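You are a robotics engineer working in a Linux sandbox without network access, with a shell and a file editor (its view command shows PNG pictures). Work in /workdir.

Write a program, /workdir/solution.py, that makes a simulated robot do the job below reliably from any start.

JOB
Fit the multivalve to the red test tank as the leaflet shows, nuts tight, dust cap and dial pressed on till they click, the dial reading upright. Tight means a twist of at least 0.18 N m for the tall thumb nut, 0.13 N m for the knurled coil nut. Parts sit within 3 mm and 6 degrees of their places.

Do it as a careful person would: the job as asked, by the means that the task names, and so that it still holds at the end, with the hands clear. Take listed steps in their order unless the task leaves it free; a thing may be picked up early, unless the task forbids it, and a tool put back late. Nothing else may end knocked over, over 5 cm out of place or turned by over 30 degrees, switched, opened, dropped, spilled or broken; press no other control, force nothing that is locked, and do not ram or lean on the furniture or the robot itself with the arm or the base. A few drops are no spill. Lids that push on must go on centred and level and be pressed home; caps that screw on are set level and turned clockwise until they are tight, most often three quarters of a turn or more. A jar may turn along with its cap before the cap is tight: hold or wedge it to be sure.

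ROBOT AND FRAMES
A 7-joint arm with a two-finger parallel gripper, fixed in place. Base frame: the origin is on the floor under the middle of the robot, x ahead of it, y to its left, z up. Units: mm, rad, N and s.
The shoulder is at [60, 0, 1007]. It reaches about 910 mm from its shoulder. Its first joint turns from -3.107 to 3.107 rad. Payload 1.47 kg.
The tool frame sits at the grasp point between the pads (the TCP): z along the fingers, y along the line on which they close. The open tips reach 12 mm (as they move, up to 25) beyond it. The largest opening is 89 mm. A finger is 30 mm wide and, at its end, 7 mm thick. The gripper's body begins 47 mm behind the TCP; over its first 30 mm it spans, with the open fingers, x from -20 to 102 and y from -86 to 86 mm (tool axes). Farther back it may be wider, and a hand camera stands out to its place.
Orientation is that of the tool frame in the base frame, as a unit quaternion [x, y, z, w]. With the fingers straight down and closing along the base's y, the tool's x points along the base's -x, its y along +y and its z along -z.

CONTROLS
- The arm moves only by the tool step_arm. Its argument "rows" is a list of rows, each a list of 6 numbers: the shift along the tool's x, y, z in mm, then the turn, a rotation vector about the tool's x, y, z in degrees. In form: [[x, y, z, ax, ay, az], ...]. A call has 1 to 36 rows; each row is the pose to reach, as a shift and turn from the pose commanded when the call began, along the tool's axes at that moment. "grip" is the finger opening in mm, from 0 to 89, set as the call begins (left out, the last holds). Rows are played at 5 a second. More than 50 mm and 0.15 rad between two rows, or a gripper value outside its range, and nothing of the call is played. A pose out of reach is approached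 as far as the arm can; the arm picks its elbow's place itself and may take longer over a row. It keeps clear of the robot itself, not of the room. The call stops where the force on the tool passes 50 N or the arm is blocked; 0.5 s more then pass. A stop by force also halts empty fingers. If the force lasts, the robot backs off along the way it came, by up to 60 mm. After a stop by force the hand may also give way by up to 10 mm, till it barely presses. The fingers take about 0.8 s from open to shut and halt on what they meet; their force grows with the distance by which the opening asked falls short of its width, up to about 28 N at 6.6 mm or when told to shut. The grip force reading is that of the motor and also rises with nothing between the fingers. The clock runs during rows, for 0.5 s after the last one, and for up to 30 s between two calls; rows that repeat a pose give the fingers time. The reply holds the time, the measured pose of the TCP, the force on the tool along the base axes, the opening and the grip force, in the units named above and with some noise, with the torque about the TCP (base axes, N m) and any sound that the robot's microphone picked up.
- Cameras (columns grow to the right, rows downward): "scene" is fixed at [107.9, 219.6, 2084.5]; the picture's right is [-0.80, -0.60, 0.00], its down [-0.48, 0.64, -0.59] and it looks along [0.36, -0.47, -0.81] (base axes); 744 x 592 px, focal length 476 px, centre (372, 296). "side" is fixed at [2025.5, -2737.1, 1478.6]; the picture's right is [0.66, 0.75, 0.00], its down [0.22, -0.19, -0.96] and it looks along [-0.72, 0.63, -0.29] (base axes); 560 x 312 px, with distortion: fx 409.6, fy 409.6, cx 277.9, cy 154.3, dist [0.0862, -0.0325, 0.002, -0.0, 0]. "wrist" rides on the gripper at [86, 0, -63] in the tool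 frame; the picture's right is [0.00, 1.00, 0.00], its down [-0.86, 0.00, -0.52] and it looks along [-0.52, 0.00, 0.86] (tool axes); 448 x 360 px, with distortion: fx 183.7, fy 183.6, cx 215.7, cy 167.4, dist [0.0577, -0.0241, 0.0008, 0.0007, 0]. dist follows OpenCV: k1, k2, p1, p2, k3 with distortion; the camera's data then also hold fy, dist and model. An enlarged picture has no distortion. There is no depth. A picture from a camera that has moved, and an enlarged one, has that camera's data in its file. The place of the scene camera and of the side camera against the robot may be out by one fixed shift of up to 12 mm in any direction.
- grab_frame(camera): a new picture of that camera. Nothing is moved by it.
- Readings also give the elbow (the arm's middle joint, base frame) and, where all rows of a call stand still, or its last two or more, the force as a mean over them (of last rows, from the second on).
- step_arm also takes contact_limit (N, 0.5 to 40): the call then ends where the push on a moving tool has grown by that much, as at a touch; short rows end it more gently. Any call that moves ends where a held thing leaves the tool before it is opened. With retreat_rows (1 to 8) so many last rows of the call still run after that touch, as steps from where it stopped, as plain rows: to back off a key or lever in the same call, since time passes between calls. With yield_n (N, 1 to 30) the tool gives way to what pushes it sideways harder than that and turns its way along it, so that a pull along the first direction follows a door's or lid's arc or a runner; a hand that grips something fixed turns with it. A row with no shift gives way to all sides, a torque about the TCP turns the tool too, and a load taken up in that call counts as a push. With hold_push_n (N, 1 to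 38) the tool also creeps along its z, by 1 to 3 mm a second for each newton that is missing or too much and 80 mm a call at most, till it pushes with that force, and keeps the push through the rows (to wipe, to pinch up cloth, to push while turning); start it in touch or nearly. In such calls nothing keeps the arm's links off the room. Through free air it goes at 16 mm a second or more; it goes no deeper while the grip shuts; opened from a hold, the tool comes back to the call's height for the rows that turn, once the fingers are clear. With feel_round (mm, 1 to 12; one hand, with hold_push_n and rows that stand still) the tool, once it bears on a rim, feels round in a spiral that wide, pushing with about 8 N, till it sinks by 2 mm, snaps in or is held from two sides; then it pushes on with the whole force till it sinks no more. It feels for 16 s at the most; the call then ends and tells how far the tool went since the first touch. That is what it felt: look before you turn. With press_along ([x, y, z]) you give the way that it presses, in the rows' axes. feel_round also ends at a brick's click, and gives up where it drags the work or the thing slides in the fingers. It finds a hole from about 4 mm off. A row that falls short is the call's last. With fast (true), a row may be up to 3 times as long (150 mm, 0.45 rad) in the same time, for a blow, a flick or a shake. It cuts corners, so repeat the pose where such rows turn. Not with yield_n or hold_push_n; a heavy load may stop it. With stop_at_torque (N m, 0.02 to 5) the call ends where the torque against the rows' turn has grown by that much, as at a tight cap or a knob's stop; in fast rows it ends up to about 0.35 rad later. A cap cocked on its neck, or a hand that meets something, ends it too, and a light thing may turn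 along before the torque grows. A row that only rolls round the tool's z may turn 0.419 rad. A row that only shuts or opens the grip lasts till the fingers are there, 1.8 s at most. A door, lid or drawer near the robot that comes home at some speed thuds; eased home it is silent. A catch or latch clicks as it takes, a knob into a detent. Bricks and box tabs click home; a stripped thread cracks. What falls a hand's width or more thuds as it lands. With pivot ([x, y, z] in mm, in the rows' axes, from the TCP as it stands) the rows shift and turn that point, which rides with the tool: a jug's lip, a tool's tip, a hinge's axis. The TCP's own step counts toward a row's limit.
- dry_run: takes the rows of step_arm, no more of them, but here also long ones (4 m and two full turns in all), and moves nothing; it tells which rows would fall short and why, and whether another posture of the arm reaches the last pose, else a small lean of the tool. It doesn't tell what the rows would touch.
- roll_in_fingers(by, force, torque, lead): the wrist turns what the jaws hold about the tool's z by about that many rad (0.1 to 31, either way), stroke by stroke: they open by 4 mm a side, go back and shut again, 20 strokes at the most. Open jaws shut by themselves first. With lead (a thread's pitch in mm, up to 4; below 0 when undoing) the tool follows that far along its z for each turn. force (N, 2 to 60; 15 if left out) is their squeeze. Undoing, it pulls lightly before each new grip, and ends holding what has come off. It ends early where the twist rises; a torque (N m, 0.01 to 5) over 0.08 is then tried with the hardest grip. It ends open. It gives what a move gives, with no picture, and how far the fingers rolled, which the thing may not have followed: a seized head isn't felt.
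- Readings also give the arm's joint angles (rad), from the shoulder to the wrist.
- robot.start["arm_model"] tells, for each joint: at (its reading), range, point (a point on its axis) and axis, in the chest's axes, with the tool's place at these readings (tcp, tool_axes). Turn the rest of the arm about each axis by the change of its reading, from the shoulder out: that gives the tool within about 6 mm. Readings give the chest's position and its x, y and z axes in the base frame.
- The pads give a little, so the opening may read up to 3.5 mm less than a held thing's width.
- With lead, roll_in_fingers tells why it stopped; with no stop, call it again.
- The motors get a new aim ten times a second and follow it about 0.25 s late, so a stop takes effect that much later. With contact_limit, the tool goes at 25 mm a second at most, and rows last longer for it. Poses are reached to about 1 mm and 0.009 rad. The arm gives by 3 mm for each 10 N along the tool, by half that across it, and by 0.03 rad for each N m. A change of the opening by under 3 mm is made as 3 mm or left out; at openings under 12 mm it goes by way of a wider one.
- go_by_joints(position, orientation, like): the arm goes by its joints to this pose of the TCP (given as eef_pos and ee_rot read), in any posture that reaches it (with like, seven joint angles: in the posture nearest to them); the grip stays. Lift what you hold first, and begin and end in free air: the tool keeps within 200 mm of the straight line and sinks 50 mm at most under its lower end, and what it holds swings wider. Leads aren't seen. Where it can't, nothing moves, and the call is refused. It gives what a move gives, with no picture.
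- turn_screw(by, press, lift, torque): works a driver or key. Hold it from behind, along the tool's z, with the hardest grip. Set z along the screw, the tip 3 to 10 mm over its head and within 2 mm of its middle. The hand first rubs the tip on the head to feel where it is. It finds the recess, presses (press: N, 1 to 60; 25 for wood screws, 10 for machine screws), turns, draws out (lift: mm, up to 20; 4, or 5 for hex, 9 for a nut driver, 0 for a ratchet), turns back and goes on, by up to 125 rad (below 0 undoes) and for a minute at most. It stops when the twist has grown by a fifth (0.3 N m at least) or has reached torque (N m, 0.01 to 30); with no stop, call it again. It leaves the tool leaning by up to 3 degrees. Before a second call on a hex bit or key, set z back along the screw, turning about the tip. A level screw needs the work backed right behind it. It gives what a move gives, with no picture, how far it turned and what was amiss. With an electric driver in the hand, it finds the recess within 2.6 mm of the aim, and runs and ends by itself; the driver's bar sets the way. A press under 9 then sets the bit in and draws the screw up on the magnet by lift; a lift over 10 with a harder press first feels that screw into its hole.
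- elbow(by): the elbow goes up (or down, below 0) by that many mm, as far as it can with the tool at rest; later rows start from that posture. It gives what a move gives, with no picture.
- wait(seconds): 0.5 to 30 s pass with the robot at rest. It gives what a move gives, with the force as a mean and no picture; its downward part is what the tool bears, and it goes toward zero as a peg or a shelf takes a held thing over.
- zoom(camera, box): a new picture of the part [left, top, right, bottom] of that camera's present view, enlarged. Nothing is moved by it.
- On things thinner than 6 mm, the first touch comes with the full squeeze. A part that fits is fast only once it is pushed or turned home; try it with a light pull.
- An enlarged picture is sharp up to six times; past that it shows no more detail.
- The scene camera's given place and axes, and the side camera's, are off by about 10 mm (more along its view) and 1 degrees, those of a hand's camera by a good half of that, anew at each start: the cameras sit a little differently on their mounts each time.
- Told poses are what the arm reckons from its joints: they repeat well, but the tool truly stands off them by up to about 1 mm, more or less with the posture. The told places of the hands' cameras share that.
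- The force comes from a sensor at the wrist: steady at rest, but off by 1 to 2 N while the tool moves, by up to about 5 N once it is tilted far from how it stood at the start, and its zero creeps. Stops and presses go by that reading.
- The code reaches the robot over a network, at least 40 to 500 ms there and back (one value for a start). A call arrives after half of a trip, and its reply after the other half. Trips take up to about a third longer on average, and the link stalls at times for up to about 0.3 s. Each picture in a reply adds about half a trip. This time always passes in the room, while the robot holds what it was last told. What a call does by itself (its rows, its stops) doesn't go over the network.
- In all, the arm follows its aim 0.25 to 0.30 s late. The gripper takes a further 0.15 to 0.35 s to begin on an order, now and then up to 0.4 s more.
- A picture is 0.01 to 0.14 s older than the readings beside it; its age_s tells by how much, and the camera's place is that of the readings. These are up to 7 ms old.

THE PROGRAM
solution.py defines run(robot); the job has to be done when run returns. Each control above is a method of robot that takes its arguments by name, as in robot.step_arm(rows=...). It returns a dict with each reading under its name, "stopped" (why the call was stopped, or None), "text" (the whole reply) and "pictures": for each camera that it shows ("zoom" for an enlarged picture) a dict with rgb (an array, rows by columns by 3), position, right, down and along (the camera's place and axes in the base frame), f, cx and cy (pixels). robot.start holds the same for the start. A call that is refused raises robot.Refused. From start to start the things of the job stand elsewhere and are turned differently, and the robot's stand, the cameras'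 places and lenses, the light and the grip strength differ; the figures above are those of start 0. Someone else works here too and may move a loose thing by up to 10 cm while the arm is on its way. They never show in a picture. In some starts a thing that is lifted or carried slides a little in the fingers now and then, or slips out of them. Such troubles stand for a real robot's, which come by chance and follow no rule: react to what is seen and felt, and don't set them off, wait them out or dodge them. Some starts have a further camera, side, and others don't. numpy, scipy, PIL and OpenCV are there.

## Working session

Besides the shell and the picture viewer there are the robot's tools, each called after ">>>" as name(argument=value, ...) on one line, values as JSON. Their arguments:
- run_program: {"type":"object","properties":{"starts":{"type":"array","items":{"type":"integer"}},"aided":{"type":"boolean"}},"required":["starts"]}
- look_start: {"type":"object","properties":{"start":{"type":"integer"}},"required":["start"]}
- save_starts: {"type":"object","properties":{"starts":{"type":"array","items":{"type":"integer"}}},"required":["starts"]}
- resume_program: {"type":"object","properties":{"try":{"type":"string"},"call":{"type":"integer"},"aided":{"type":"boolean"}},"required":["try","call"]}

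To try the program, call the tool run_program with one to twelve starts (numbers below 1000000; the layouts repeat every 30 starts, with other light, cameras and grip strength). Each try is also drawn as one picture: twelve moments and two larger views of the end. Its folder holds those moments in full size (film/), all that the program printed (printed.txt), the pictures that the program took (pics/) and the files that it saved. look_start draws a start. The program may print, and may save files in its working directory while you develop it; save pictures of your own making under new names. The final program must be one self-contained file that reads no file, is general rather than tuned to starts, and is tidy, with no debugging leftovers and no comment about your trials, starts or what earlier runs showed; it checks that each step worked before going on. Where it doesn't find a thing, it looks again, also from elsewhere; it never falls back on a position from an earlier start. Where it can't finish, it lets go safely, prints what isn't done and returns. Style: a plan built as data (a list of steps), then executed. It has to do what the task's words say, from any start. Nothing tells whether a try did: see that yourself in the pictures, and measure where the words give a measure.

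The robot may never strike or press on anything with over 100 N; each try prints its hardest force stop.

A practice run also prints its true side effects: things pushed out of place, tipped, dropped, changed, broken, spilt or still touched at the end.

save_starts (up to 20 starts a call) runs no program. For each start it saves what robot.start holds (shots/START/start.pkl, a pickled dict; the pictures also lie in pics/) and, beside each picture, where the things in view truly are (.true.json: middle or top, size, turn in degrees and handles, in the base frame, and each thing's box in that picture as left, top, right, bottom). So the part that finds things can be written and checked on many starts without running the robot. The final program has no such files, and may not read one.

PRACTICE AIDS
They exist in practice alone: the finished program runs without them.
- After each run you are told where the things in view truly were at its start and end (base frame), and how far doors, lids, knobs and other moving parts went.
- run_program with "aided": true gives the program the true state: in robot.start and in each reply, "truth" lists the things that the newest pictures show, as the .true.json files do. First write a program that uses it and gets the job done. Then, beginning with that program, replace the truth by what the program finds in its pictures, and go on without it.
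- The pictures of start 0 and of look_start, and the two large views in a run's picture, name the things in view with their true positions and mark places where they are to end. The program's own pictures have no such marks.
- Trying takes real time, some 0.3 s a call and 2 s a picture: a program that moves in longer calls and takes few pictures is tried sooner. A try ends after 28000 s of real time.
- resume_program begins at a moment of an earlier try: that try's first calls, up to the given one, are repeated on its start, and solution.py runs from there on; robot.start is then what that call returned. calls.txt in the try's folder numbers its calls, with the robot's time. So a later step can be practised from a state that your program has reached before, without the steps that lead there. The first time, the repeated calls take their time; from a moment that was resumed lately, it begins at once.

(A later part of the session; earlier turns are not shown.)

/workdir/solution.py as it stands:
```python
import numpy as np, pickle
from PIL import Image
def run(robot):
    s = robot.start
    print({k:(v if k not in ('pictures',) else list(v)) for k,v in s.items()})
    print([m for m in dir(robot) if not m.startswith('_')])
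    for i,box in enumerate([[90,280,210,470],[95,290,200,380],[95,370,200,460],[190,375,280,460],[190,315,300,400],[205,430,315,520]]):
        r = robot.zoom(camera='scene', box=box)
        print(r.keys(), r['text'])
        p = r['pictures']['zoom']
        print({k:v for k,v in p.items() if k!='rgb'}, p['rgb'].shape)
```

View /workdir/pics/m0.png

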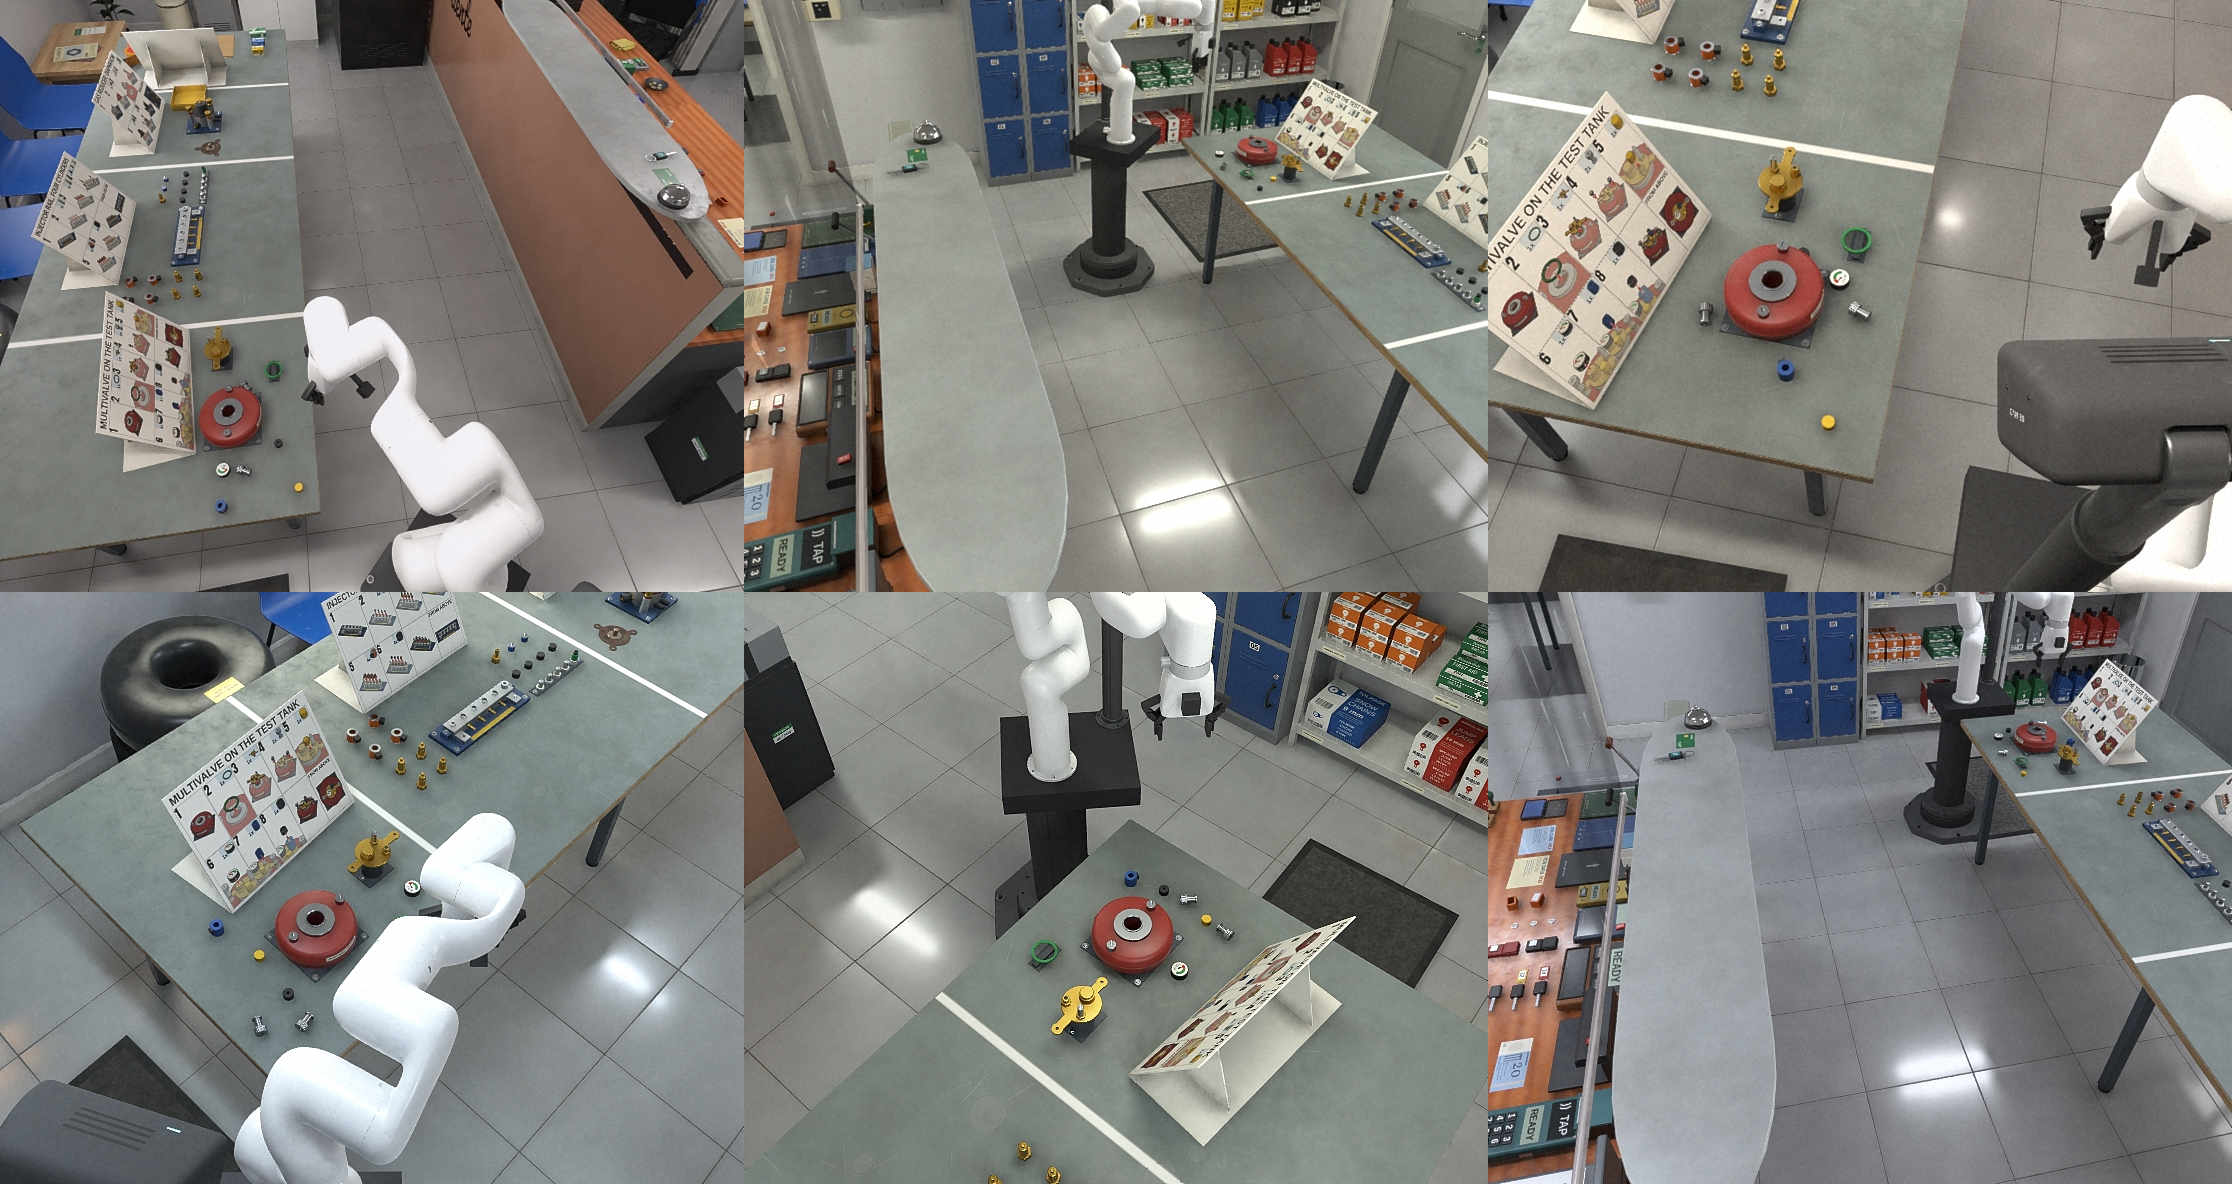

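View /workdir/pics/m6.png

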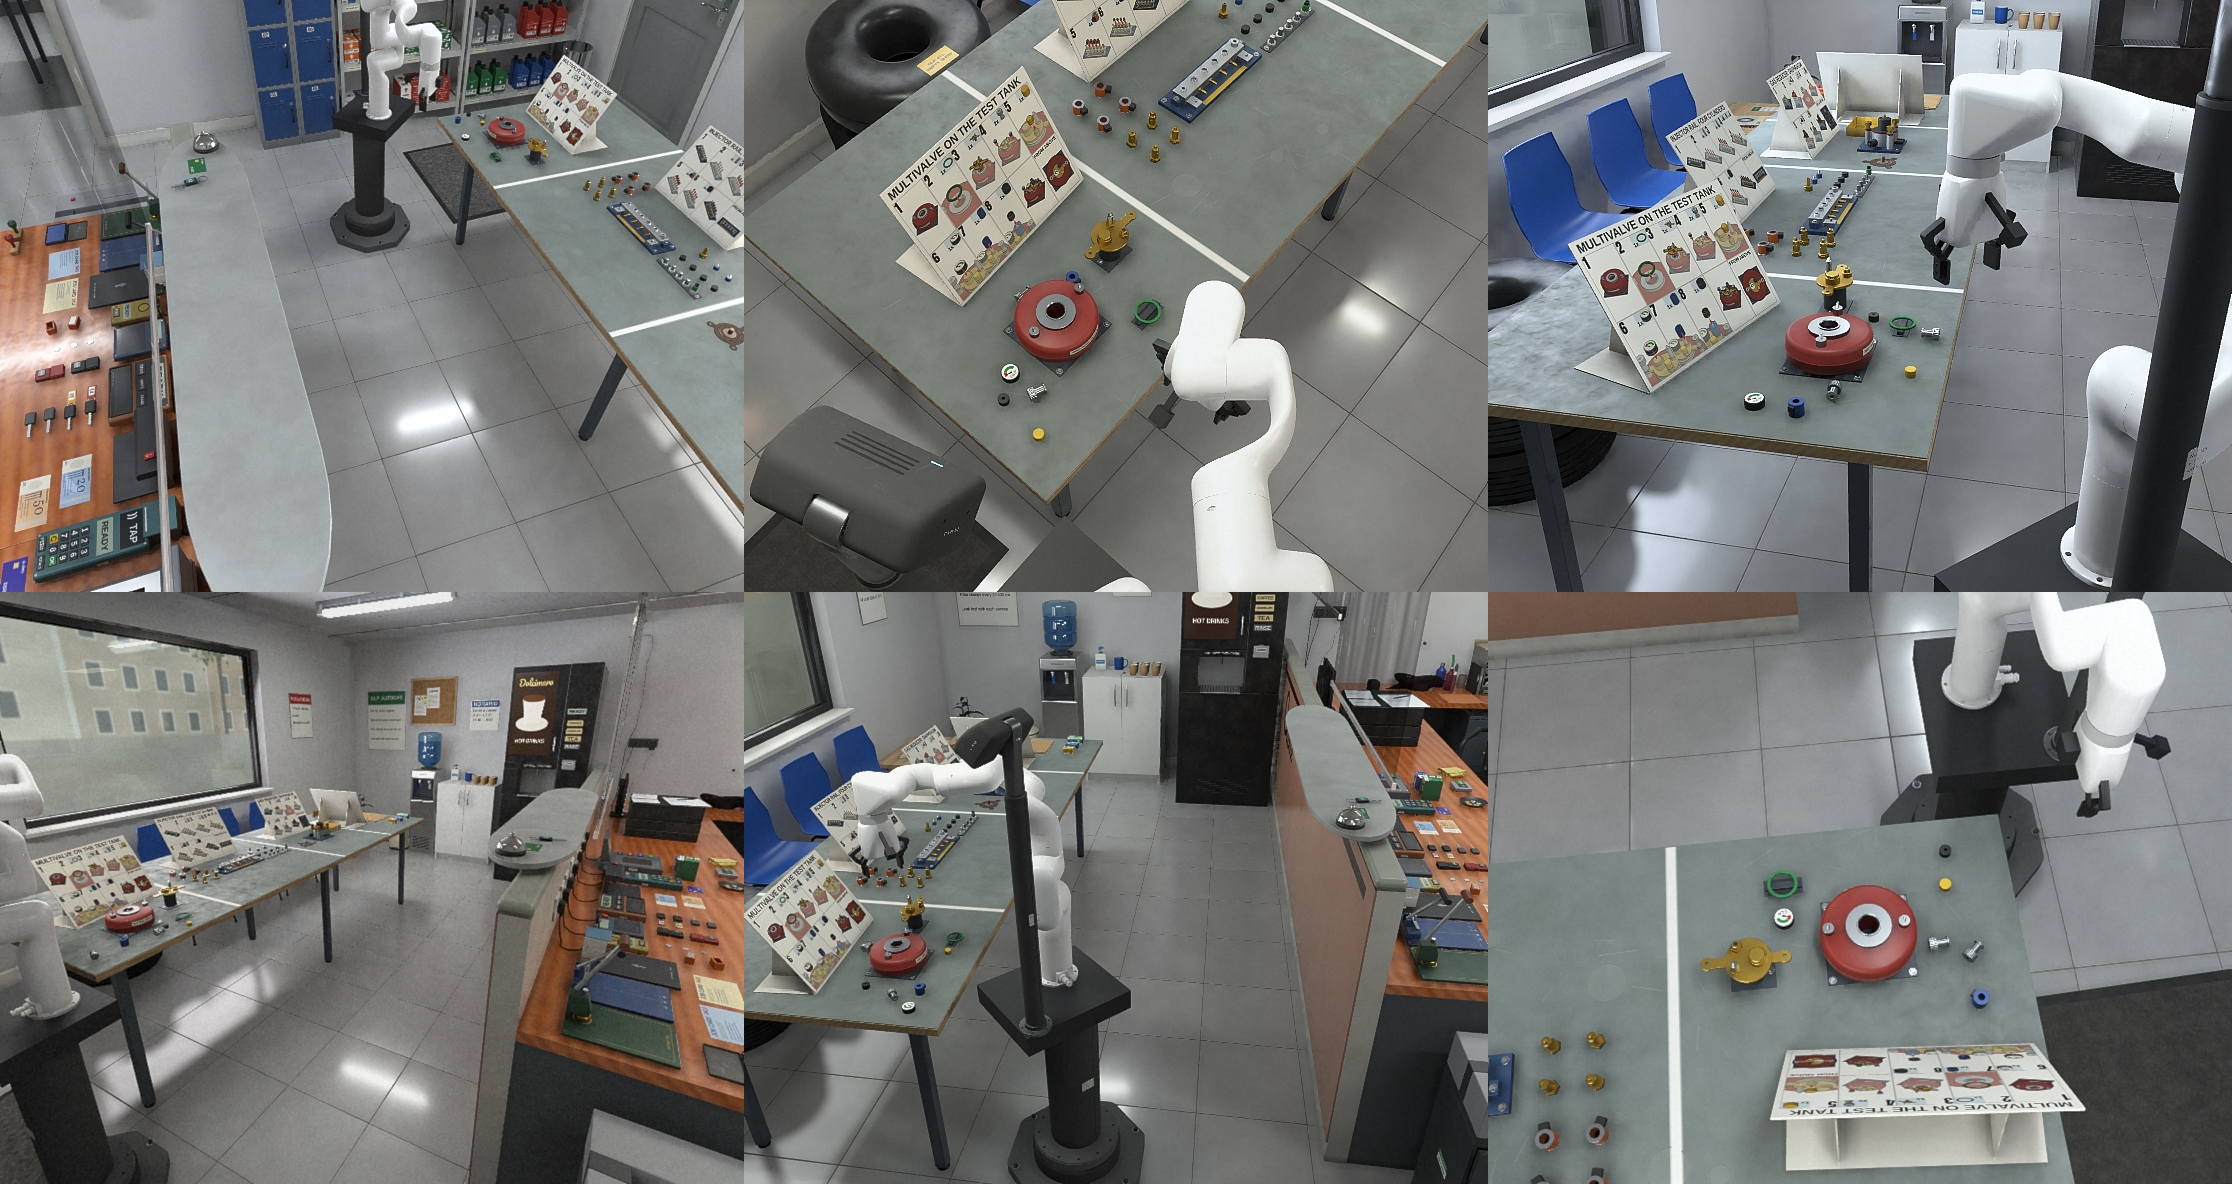

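View /workdir/pics/m12.png

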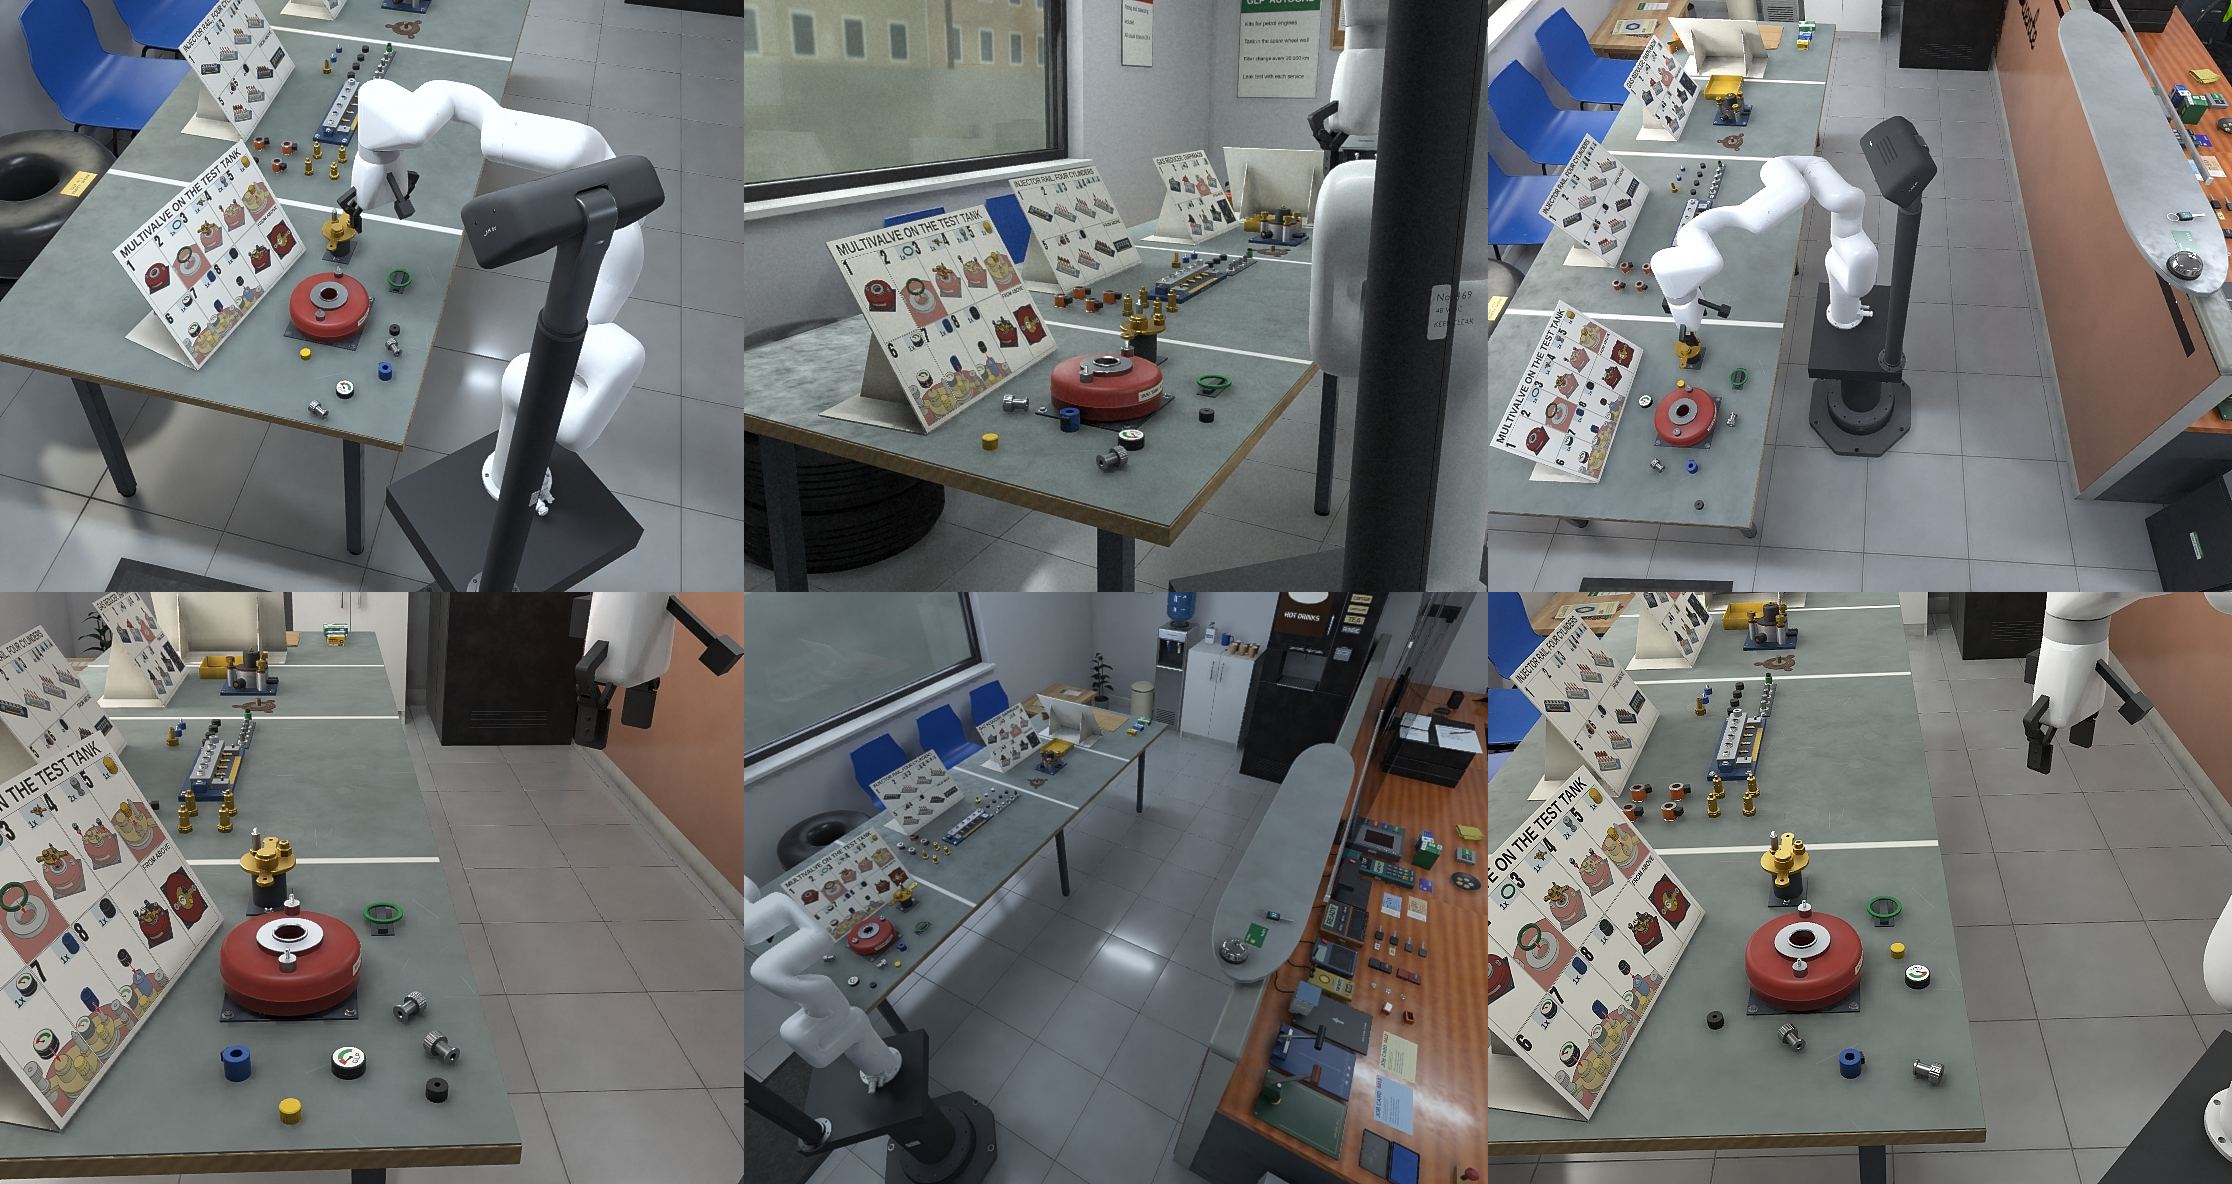

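```bash
cd /workdir; mkdir -p dev; cat > dev/base.py <<'EOF'
import numpy as np, pickle, cv2
from scipy.spatial.transform import Rotation as Rot
def Rz(a): return Rot.from_euler('z',a).as_matrix()
def down(yaw):
    # tool x along heading yaw, z down
    x=np.array([np.cos(yaw),np.sin(yaw),0]); z=np.array([0,0,-1.]); return np.c_[x,np.cross(z,x),z]
class Arm:
    def __init__(s,robot):
        s.r=robot; s.last=robot.start
        s.p=np.array(s.last['eef_pos']); s.R=Rot.from_quat(s.last['ee_rot']).as_matrix()
    def meas(s): return np.array(s.last['eef_pos']), Rot.from_quat(s.last['ee_rot']).as_matrix()
    def move(s,p,R=None,step=45,ang=0.14,hold=1,**kw):
        R=s.R if R is None else R; p=np.array(p,float)
        d=s.R.T@(p-s.p); rv=Rot.from_matrix(s.R.T@R).as_rotvec()
        n=int(max(1,np.ceil(np.linalg.norm(d)/step),np.ceil(np.linalg.norm(rv)/ang)))
        rows=[[*(d*k/n),*np.degrees(rv*k/n)] for k in range(1,n+1)]
        rows+= [rows[-1]]*hold
        s.last=s.r.step_arm(rows=[[float(v) for v in r] for r in rows],**kw)
        s.p,s.R=p,R
        return s.last
EOF
cat dev/base.py > solution.py; cat >> solution.py <<'EOF'
def run(robot):
    a=Arm(robot)
    # leaflet of start 12: centre 777,283,873 yaw -59
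    c=np.array([777,283,873.]); n=np.array([np.cos(np.radians(-149)),np.sin(np.radians(-149)),0])
    yaw=np.radians(-149)
    R=down(yaw)@Rot.from_euler('y',np.radians(-25)).as_matrix()
    along=R@np.array([-0.52,0,0.86])
    cam=c-along*330
    p=cam-R@np.array([86,0,-63])
    print(p,along)
    r=a.move(p,R)
    print(r['text'], r.keys())
    p=r['pictures']['wrist']
    print({k:v for k,v in p.items() if k!='rgb'})
    for x in range(5):
        for y in range(2):
            u=80+x*55; v=85+y*85
            r=robot.zoom(camera='wrist',box=[u-10,v-10,u+75,v+95])
            p=r['pictures']['zoom']
            print({k:v for k,v in p.items() if k!='rgb'},p['rgb'].shape)
EOF
```

```text
(no output)
```

>>> run_program(starts=[12], aided=true)

```text
start 12: the program crashed; ended at 2 s after 1 calls; force stops 0; side effects: none; picture: runs/003_start12/film.png
truly, at the start (base frame, mm): seal ring middle [605.0, -81.0, 753.0], turned -45.0 degrees; multivalve middle [767.0, -17.0, 799.0], turned -45.0 degrees; valve coil middle [389.0, 86.0, 754.0], turned -93.0 degrees; tall thumb nut middle [433.0, 37.0, 753.0], turned 177.0 degrees; tall thumb nut middle [369.0, 247.0, 753.0], turned -162.0 degrees; dust cap middle [512.0, 203.0, 748.0], turned -15.0 degrees; level dial middle [391.0, 177.0, 748.0], turned -161.0 degrees; knurled coil nut middle [479.0, 7.0, 747.0], turned -60.0 degrees; multivalve leaflet middle [777.0, 283.0, 873.0], turned -59.0 degrees
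truly, at the end (base frame, mm): seal ring middle [605.0, -81.0, 753.0], turned -45.0 degrees; multivalve middle [767.0, -17.0, 799.0], turned -45.0 degrees; valve coil middle [389.0, 86.0, 754.0], turned -93.0 degrees; tall thumb nut middle [433.0, 37.0, 753.0], turned 177.0 degrees; tall thumb nut middle [369.0, 247.0, 753.0], turned -162.0 degrees; dust cap middle [512.0, 203.0, 748.0], turned -15.0 degrees; level dial middle [391.0, 177.0, 748.0], turned -161.0 degrees; knurled coil nut middle [479.0, 7.0, 747.0], turned -60.0 degrees; multivalve leaflet middle [777.0, 283.0, 873.0], turned -59.0 degrees
[ 630.51520094  194.98305296 1036.93663617] [ 0.71550476  0.42991864 -0.5596632 ]
time: 2.1
eef_pos: [630.6, 195.7, 1037.0]
ee_rot: [-0.261, 0.941, 0.059, 0.209]
contact_force: [-0.2, -0.2, -0.1]
ft_torque: [0.02, -0.03, 0.0]
opening: 88.8
finger_force: 0.0
joint angles: [2.204, -0.696, -1.571, 1.801, -0.831, 0.97, -2.852]
elbow: [213.0, -119.8, 1231.9]
joints allow a turn about the tool's z of: [6.283, -0.349]
chest position: [0.0, -0.1, 1007.2]
chest axes: [[1.0, 0.0, 0.0], [0.0, 1.0, 0.0], [0.0, 0.0, 1.0]] dict_keys(['stopped', 'text', 'time', 'eef_pos', 'ee_rot', 'contact_force', 'ft_torque', 'opening', 'finger_force', 'joint angles', 'elbow', "joints allow a turn about the tool's z of", 'chest position', 'chest axes', 'truth', 'pictures'])
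Traceback (most recent call last):
  File "solution.py", line 33, in run
    p=r['pictures']['wrist']
      ~~~~~~~~~~~~~^^^^^^^^^
KeyError: 'wrist'
```

```bash
cd /workdir; sed -i "s/^    p=r\['pictures'\]\['wrist'\]/    r=robot.grab_frame(camera='wrist'); print(r.keys(), r['text']); p=r['pictures']['wrist']/" solution.py
```

```text
(no output)
```

>>> run_program(starts=[12], aided=true)

```text
start 12: the program ran to its end; ended at 7 s after 12 calls; force stops 0; side effects: none; picture: runs/004_start12/film.png
truly, at the start (base frame, mm): seal ring middle [605.0, -81.0, 753.0], turned -45.0 degrees; multivalve middle [767.0, -17.0, 799.0], turned -45.0 degrees; valve coil middle [389.0, 86.0, 754.0], turned -93.0 degrees; tall thumb nut middle [433.0, 37.0, 753.0], turned 177.0 degrees; tall thumb nut middle [369.0, 247.0, 753.0], turned -162.0 degrees; dust cap middle [512.0, 203.0, 748.0], turned -15.0 degrees; level dial middle [391.0, 177.0, 748.0], turned -161.0 degrees; knurled coil nut middle [479.0, 7.0, 747.0], turned -60.0 degrees; multivalve leaflet middle [777.0, 283.0, 873.0], turned -59.0 degrees
truly, at the end (base frame, mm): seal ring middle [605.0, -81.0, 753.0], turned -45.0 degrees; multivalve middle [767.0, -17.0, 799.0], turned -45.0 degrees; valve coil middle [389.0, 86.0, 754.0], turned -93.0 degrees; tall thumb nut middle [433.0, 37.0, 753.0], turned 177.0 degrees; tall thumb nut middle [369.0, 247.0, 753.0], turned -162.0 degrees; dust cap middle [512.0, 203.0, 748.0], turned -15.0 degrees; level dial middle [391.0, 177.0, 748.0], turned -161.0 degrees; knurled coil nut middle [479.0, 7.0, 747.0], turned -60.0 degrees; multivalve leaflet middle [777.0, 283.0, 873.0], turned -59.0 degrees
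, 1057.7]), 'right': array([-5.156e-01,  8.569e-01,  6.000e-04]), 'down': array([0.4768, 0.2863, 0.8311]), 'along': array([ 0.712 ,  0.4288, -0.5561]), 'f': 635.9, 'cx': 573.7, 'cy': 314.9, 'age_s': 0.031} (358, 448, 3)
{'position': array([ 540. ,  141. , 1057.8]), 'right': array([-5.155e-01,  8.569e-01,  6.000e-04]), 'down': array([0.4768, 0.2862, 0.8311]), 'along': array([ 0.712 ,  0.4288, -0.5561]), 'f': 637.6, 'cx': 574.2, 'cy': 25.7, 'age_s': 0.03} (358, 448, 3)
{'position': array([ 540. ,  141. , 1057.8]), 'right': array([-5.155e-01,  8.569e-01,  6.000e-04]), 'down': array([0.4768, 0.2862, 0.8311]), 'along': array([ 0.712 ,  0.4288, -0.5561]), 'f': 633.2, 'cx': 388.1, 'cy': 314.9, 'age_s': 0.036} (358, 448, 3)
{'position': array([ 540. ,  141. , 1057.8]), 'right': array([-5.155e-01,  8.569e-01,  6.000e-04]), 'down': array([0.4768, 0.2862, 0.8311]), 'along': array([ 0.712 ,  0.4288, -0.5561]), 'f': 635.4, 'cx': 388.7, 'cy': 25.6, 'age_s': 0.029} (358, 448, 3)
{'position': array([ 540. ,  141. , 1057.8]), 'right': array([-5.155e-01,  8.569e-01,  6.000e-04]), 'down': array([0.4768, 0.2862, 0.8311]), 'along': array([ 0.712 ,  0.4288, -0.5561]), 'f': 633.2, 'cx': 200.8, 'cy': 314.9, 'age_s': 0.028} (358, 448, 3)
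{'position': array([ 540. ,  141. , 1057.8]), 'right': array([-5.155e-01,  8.569e-01,  6.000e-04]), 'down': array([0.4768, 0.2862, 0.8311]), 'along': array([ 0.712 ,  0.4288, -0.5561]), 'f': 635.4, 'cx': 200.7, 'cy': 25.6, 'age_s': 0.024} (358, 448, 3)
{'position': array([ 540. ,  141. , 1057.8]), 'right': array([-5.155e-01,  8.569e-01,  6.000e-04]), 'down': array([0.4768, 0.2862, 0.8311]), 'along': array([ 0.712 ,  0.4288, -0.5561]), 'f': 633.2, 'cx': 14.4, 'cy': 314.9, 'age_s': 0.043} (358, 448, 3)
{'position': array([ 540. ,  141. , 1057.8]), 'right': array([-5.155e-01,  8.569e-01,  6.000e-04]), 'down': array([0.4768, 0.2862, 0.8311]), 'along': array([ 0.712 ,  0.4288, -0.5561]), 'f': 635.9, 'cx': 13.6, 'cy': 25.6, 'age_s': 0.029} (358, 448, 3)
{'position': array([ 540. ,  141. , 1057.8]), 'right': array([-5.155e-01,  8.569e-01,  6.000e-04]), 'down': array([0.4768, 0.2862, 0.8311]), 'along': array([ 0.712 ,  0.4288, -0.5561]), 'f': 637.6, 'cx': -170.8, 'cy': 315.2, 'age_s': 0.022} (358, 448, 3)
{'position': array([ 540. ,  141. , 1057.8]), 'right': array([-5.155e-01,  8.569e-01,  6.000e-04]), 'down': array([0.4768, 0.2862, 0.8311]), 'along': array([ 0.712 ,  0.4288, -0.5561]), 'f': 639.8, 'cx': -171.9, 'cy': 25.4, 'age_s': 0.041} (358, 448, 3)
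```

```bash
cd /workdir; ls runs/004_start12/pics; cat > dev/mont.py <<'EOF'
import sys
from PIL import Image, ImageDraw
import os
def mont(files,out,cols=3,scale=1.0,label=True):
    ims=[Image.open(f).convert('RGB') for f in files]
    w=int(max(i.width for i in ims)*scale); h=int(max(i.height for i in ims)*scale)
    rows=(len(ims)+cols-1)//cols
    W=Image.new('RGB',(w*cols,h*rows))
    for k,(im,f) in enumerate(zip(ims,files)):
        if scale!=1: im=im.resize((int(im.width*scale),int(im.height*scale)),Image.LANCZOS)
        if label: ImageDraw.Draw(im).text((3,3),os.path.basename(f),fill=(255,255,0))
        W.paste(im,((k%cols)*w,(k//cols)*h))
    W.save(out)
if __name__=='__main__':
    mont(sys.argv[4:],sys.argv[1],int(sys.argv[2]),float(sys.argv[3]))
EOF
python3 dev/mont.py pics/a.png 4 1 $(ls runs/004_start12/pics/*.png | grep -v 000_)
```

```text
000_scene.json
000_scene.png
000_side.json
000_side.png
000_wrist.json
000_wrist.png
002_wrist.json
002_wrist.png
003_zoom.json
003_zoom.png
004_zoom.json
004_zoom.png
005_zoom.json
005_zoom.png
006_zoom.json
006_zoom.png
007_zoom.json
007_zoom.png
008_zoom.json
008_zoom.png
009_zoom.json
009_zoom.png
011_zoom.json
011_zoom.png
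012_zoom.json
012_zoom.png
013_zoom.json
013_zoom.png
```

View /workdir/pics/a.png

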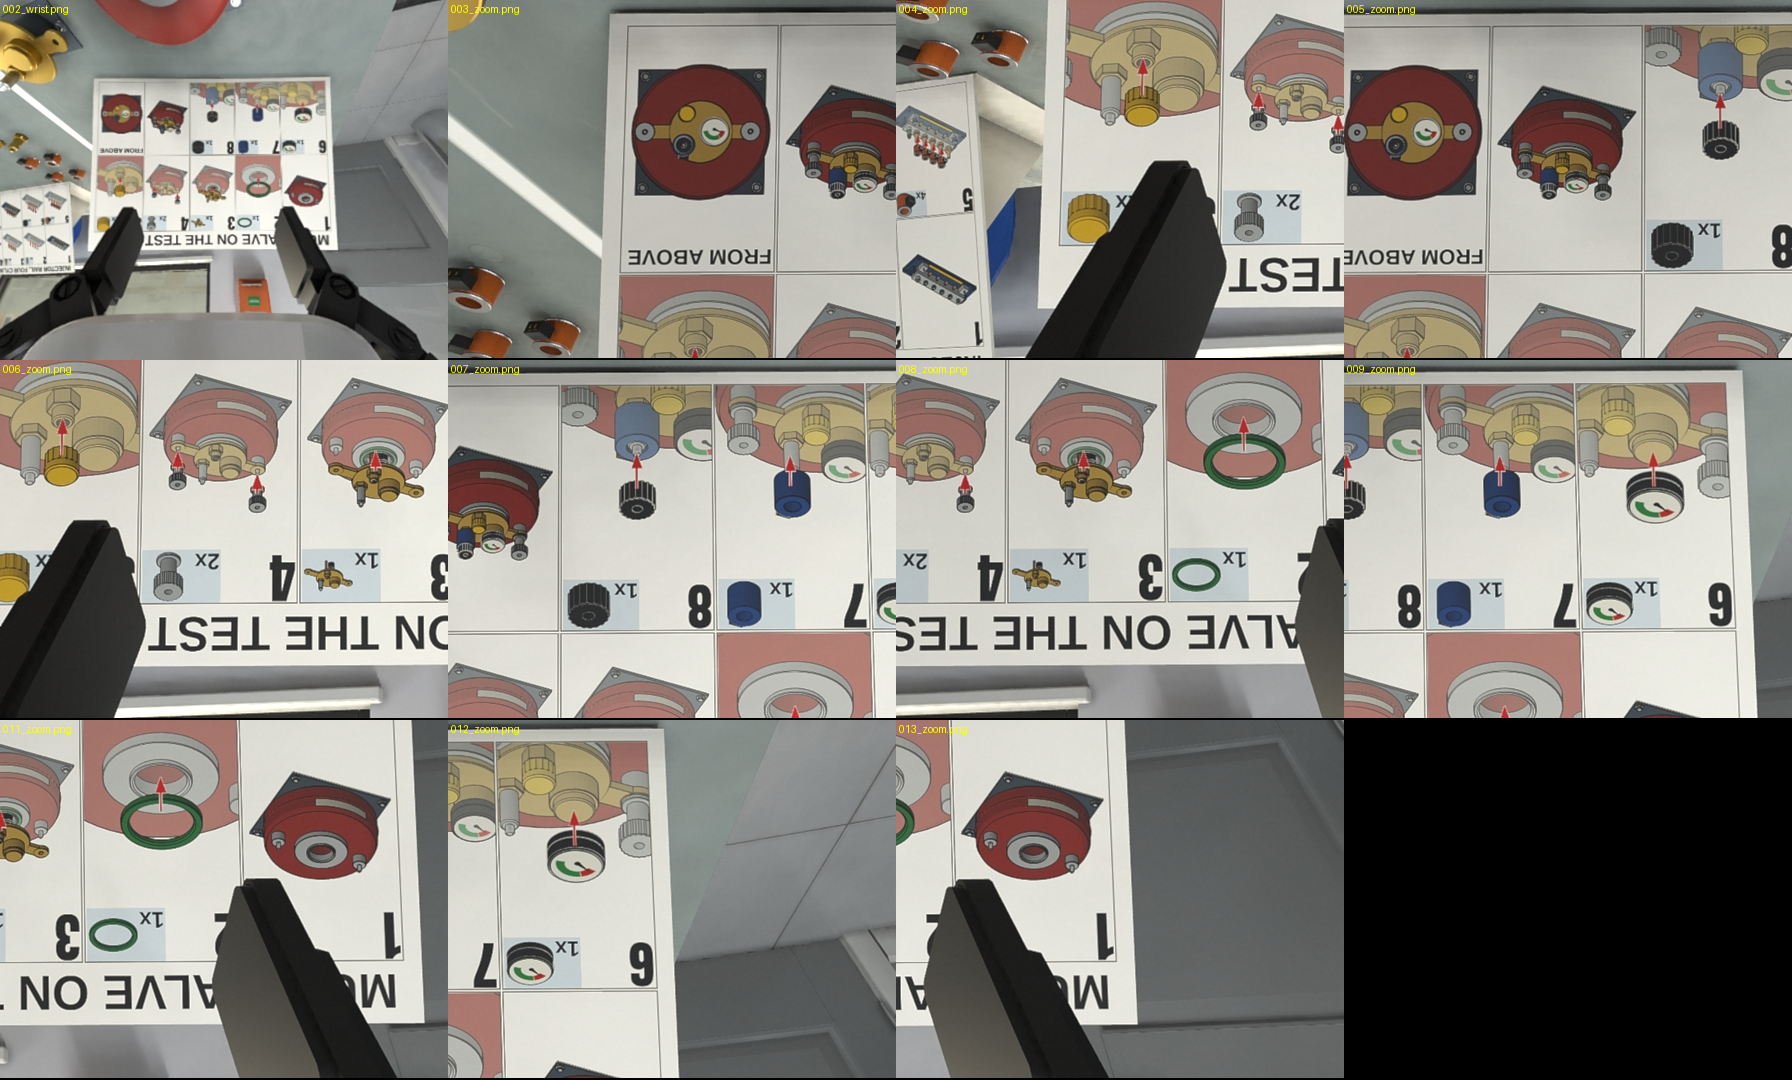

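```bash
cd /workdir; cat >> dev/base.py <<'EOF'
CAM=np.array([86,0,-63.]); ALONG=np.array([-0.5187,0,0.8549])
def proj(pic,P):
    P=np.atleast_2d(P)-pic['position']
    x=P@pic['right']/(P@pic['along']); y=P@pic['down']/(P@pic['along'])
    if 'dist' in pic:
        k1,k2,p1,p2,k3=pic['dist']; r2=x*x+y*y; g=1+k1*r2+k2*r2*r2+k3*r2**3
        x,y=x*g+2*p1*x*y+p2*(r2+2*x*x), y*g+p1*(r2+2*y*y)+2*p2*x*y
    return np.c_[x*pic['f']+pic['cx'],y*pic.get('fy',pic['f'])+pic['cy']]
SAVED=[]
def zoom_at(robot,full,P,half,tag=''):
    u,v=proj(full,P)[0]; d=(np.array(P)-full['position'])@full['along']; h=half*full['f']/d
    box=[int(max(0,u-h*1.244)),int(max(0,v-h)),int(min(448,u+h*1.244)),int(min(360,v+h))]
    r=robot.zoom(camera='wrist',box=box); p=r['pictures']['zoom']; p['tag']=tag; SAVED.append(p)
    return p
def grab(robot,tag=''):
    p=robot.grab_frame(camera='wrist')['pictures']['wrist']; p['tag']=tag; SAVED.append(p); return p
def view_pose(c,yaw,pitch,dist):
    R=down(yaw)@Rot.from_euler('y',np.radians(pitch)).as_matrix()
    return np.array(c)-R@ALONG*dist-R@CAM,R
EOF
cat dev/base.py > solution.py; cat >> solution.py <<'EOF'
def run(robot):
    a=Arm(robot)
    T={}
    for o in robot.start['truth']: T.setdefault(o['name'],[]).append(o)
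    c=np.array([777,283,873.]); yaw=np.radians(-149)
    ex=np.array([np.cos(np.radians(-59)),np.sin(np.radians(-59)),0]); ey=np.cross([0,0,1],ex)
    up=ey*np.sin(np.radians(33))+np.array([0,0,1])*np.cos(np.radians(33))
    for dx,dy in [(120,-65),(-100,-65),(0,40)]:
        q=c+ex*dx+up*dy-ey*10
        r=a.move(*view_pose(q,yaw,-15,230)); print(r['eef_pos'],r['stopped'])
        f=grab(robot)
        for k in (-40,40):
            zoom_at(robot,f,q+ex*k,45)
    a.move([550,100,1050],down(np.radians(-149)))
    pickle.dump(SAVED,open('saved.pkl','wb'))
EOF
```

```text
(no output)
```

>>> run_program(starts=[12], aided=true)

```text
start 12: the program ran to its end; ended at 13 s after 13 calls; force stops 0; side effects: none; picture: runs/005_start12/film.png
truly, at the start (base frame, mm): seal ring middle [605.0, -81.0, 753.0], turned -45.0 degrees; multivalve middle [767.0, -17.0, 799.0], turned -45.0 degrees; valve coil middle [389.0, 86.0, 754.0], turned -93.0 degrees; tall thumb nut middle [433.0, 37.0, 753.0], turned 177.0 degrees; tall thumb nut middle [369.0, 247.0, 753.0], turned -162.0 degrees; dust cap middle [512.0, 203.0, 748.0], turned -15.0 degrees; level dial middle [391.0, 177.0, 748.0], turned -161.0 degrees; knurled coil nut middle [479.0, 7.0, 747.0], turned -60.0 degrees; multivalve leaflet middle [777.0, 283.0, 873.0], turned -59.0 degrees
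truly, at the end (base frame, mm): seal ring middle [605.0, -81.0, 753.0], turned -45.0 degrees; multivalve middle [767.0, -17.0, 799.0], turned -45.0 degrees; valve coil middle [389.0, 86.0, 754.0], turned -93.0 degrees; tall thumb nut middle [433.0, 37.0, 753.0], turned 177.0 degrees; tall thumb nut middle [369.0, 247.0, 753.0], turned -162.0 degrees; dust cap middle [512.0, 203.0, 748.0], turned -15.0 degrees; level dial middle [391.0, 177.0, 748.0], turned -161.0 degrees; knurled coil nut middle [479.0, 7.0, 747.0], turned -60.0 degrees; multivalve leaflet middle [777.0, 283.0, 873.0], turned -59.0 degrees
[743.1, 122.4, 938.8] None
[628.6, 311.3, 939.2] None
[729.6, 255.2, 1027.4] None
```

```bash
cd /workdir; d=$(ls -d runs/* | tail -1); ls $d; python3 dev/mont.py pics/a.png 3 1.4 $(ls $d/pics/*.png | grep -v 000_); python3 -c "
from PIL import Image
Image.open('/workdir/pics/a.png').rotate(180).save('/workdir/pics/a.png')"
```

```text
calls.txt
film
film.png
pics
printed.txt
saved.pkl
solution.py
```

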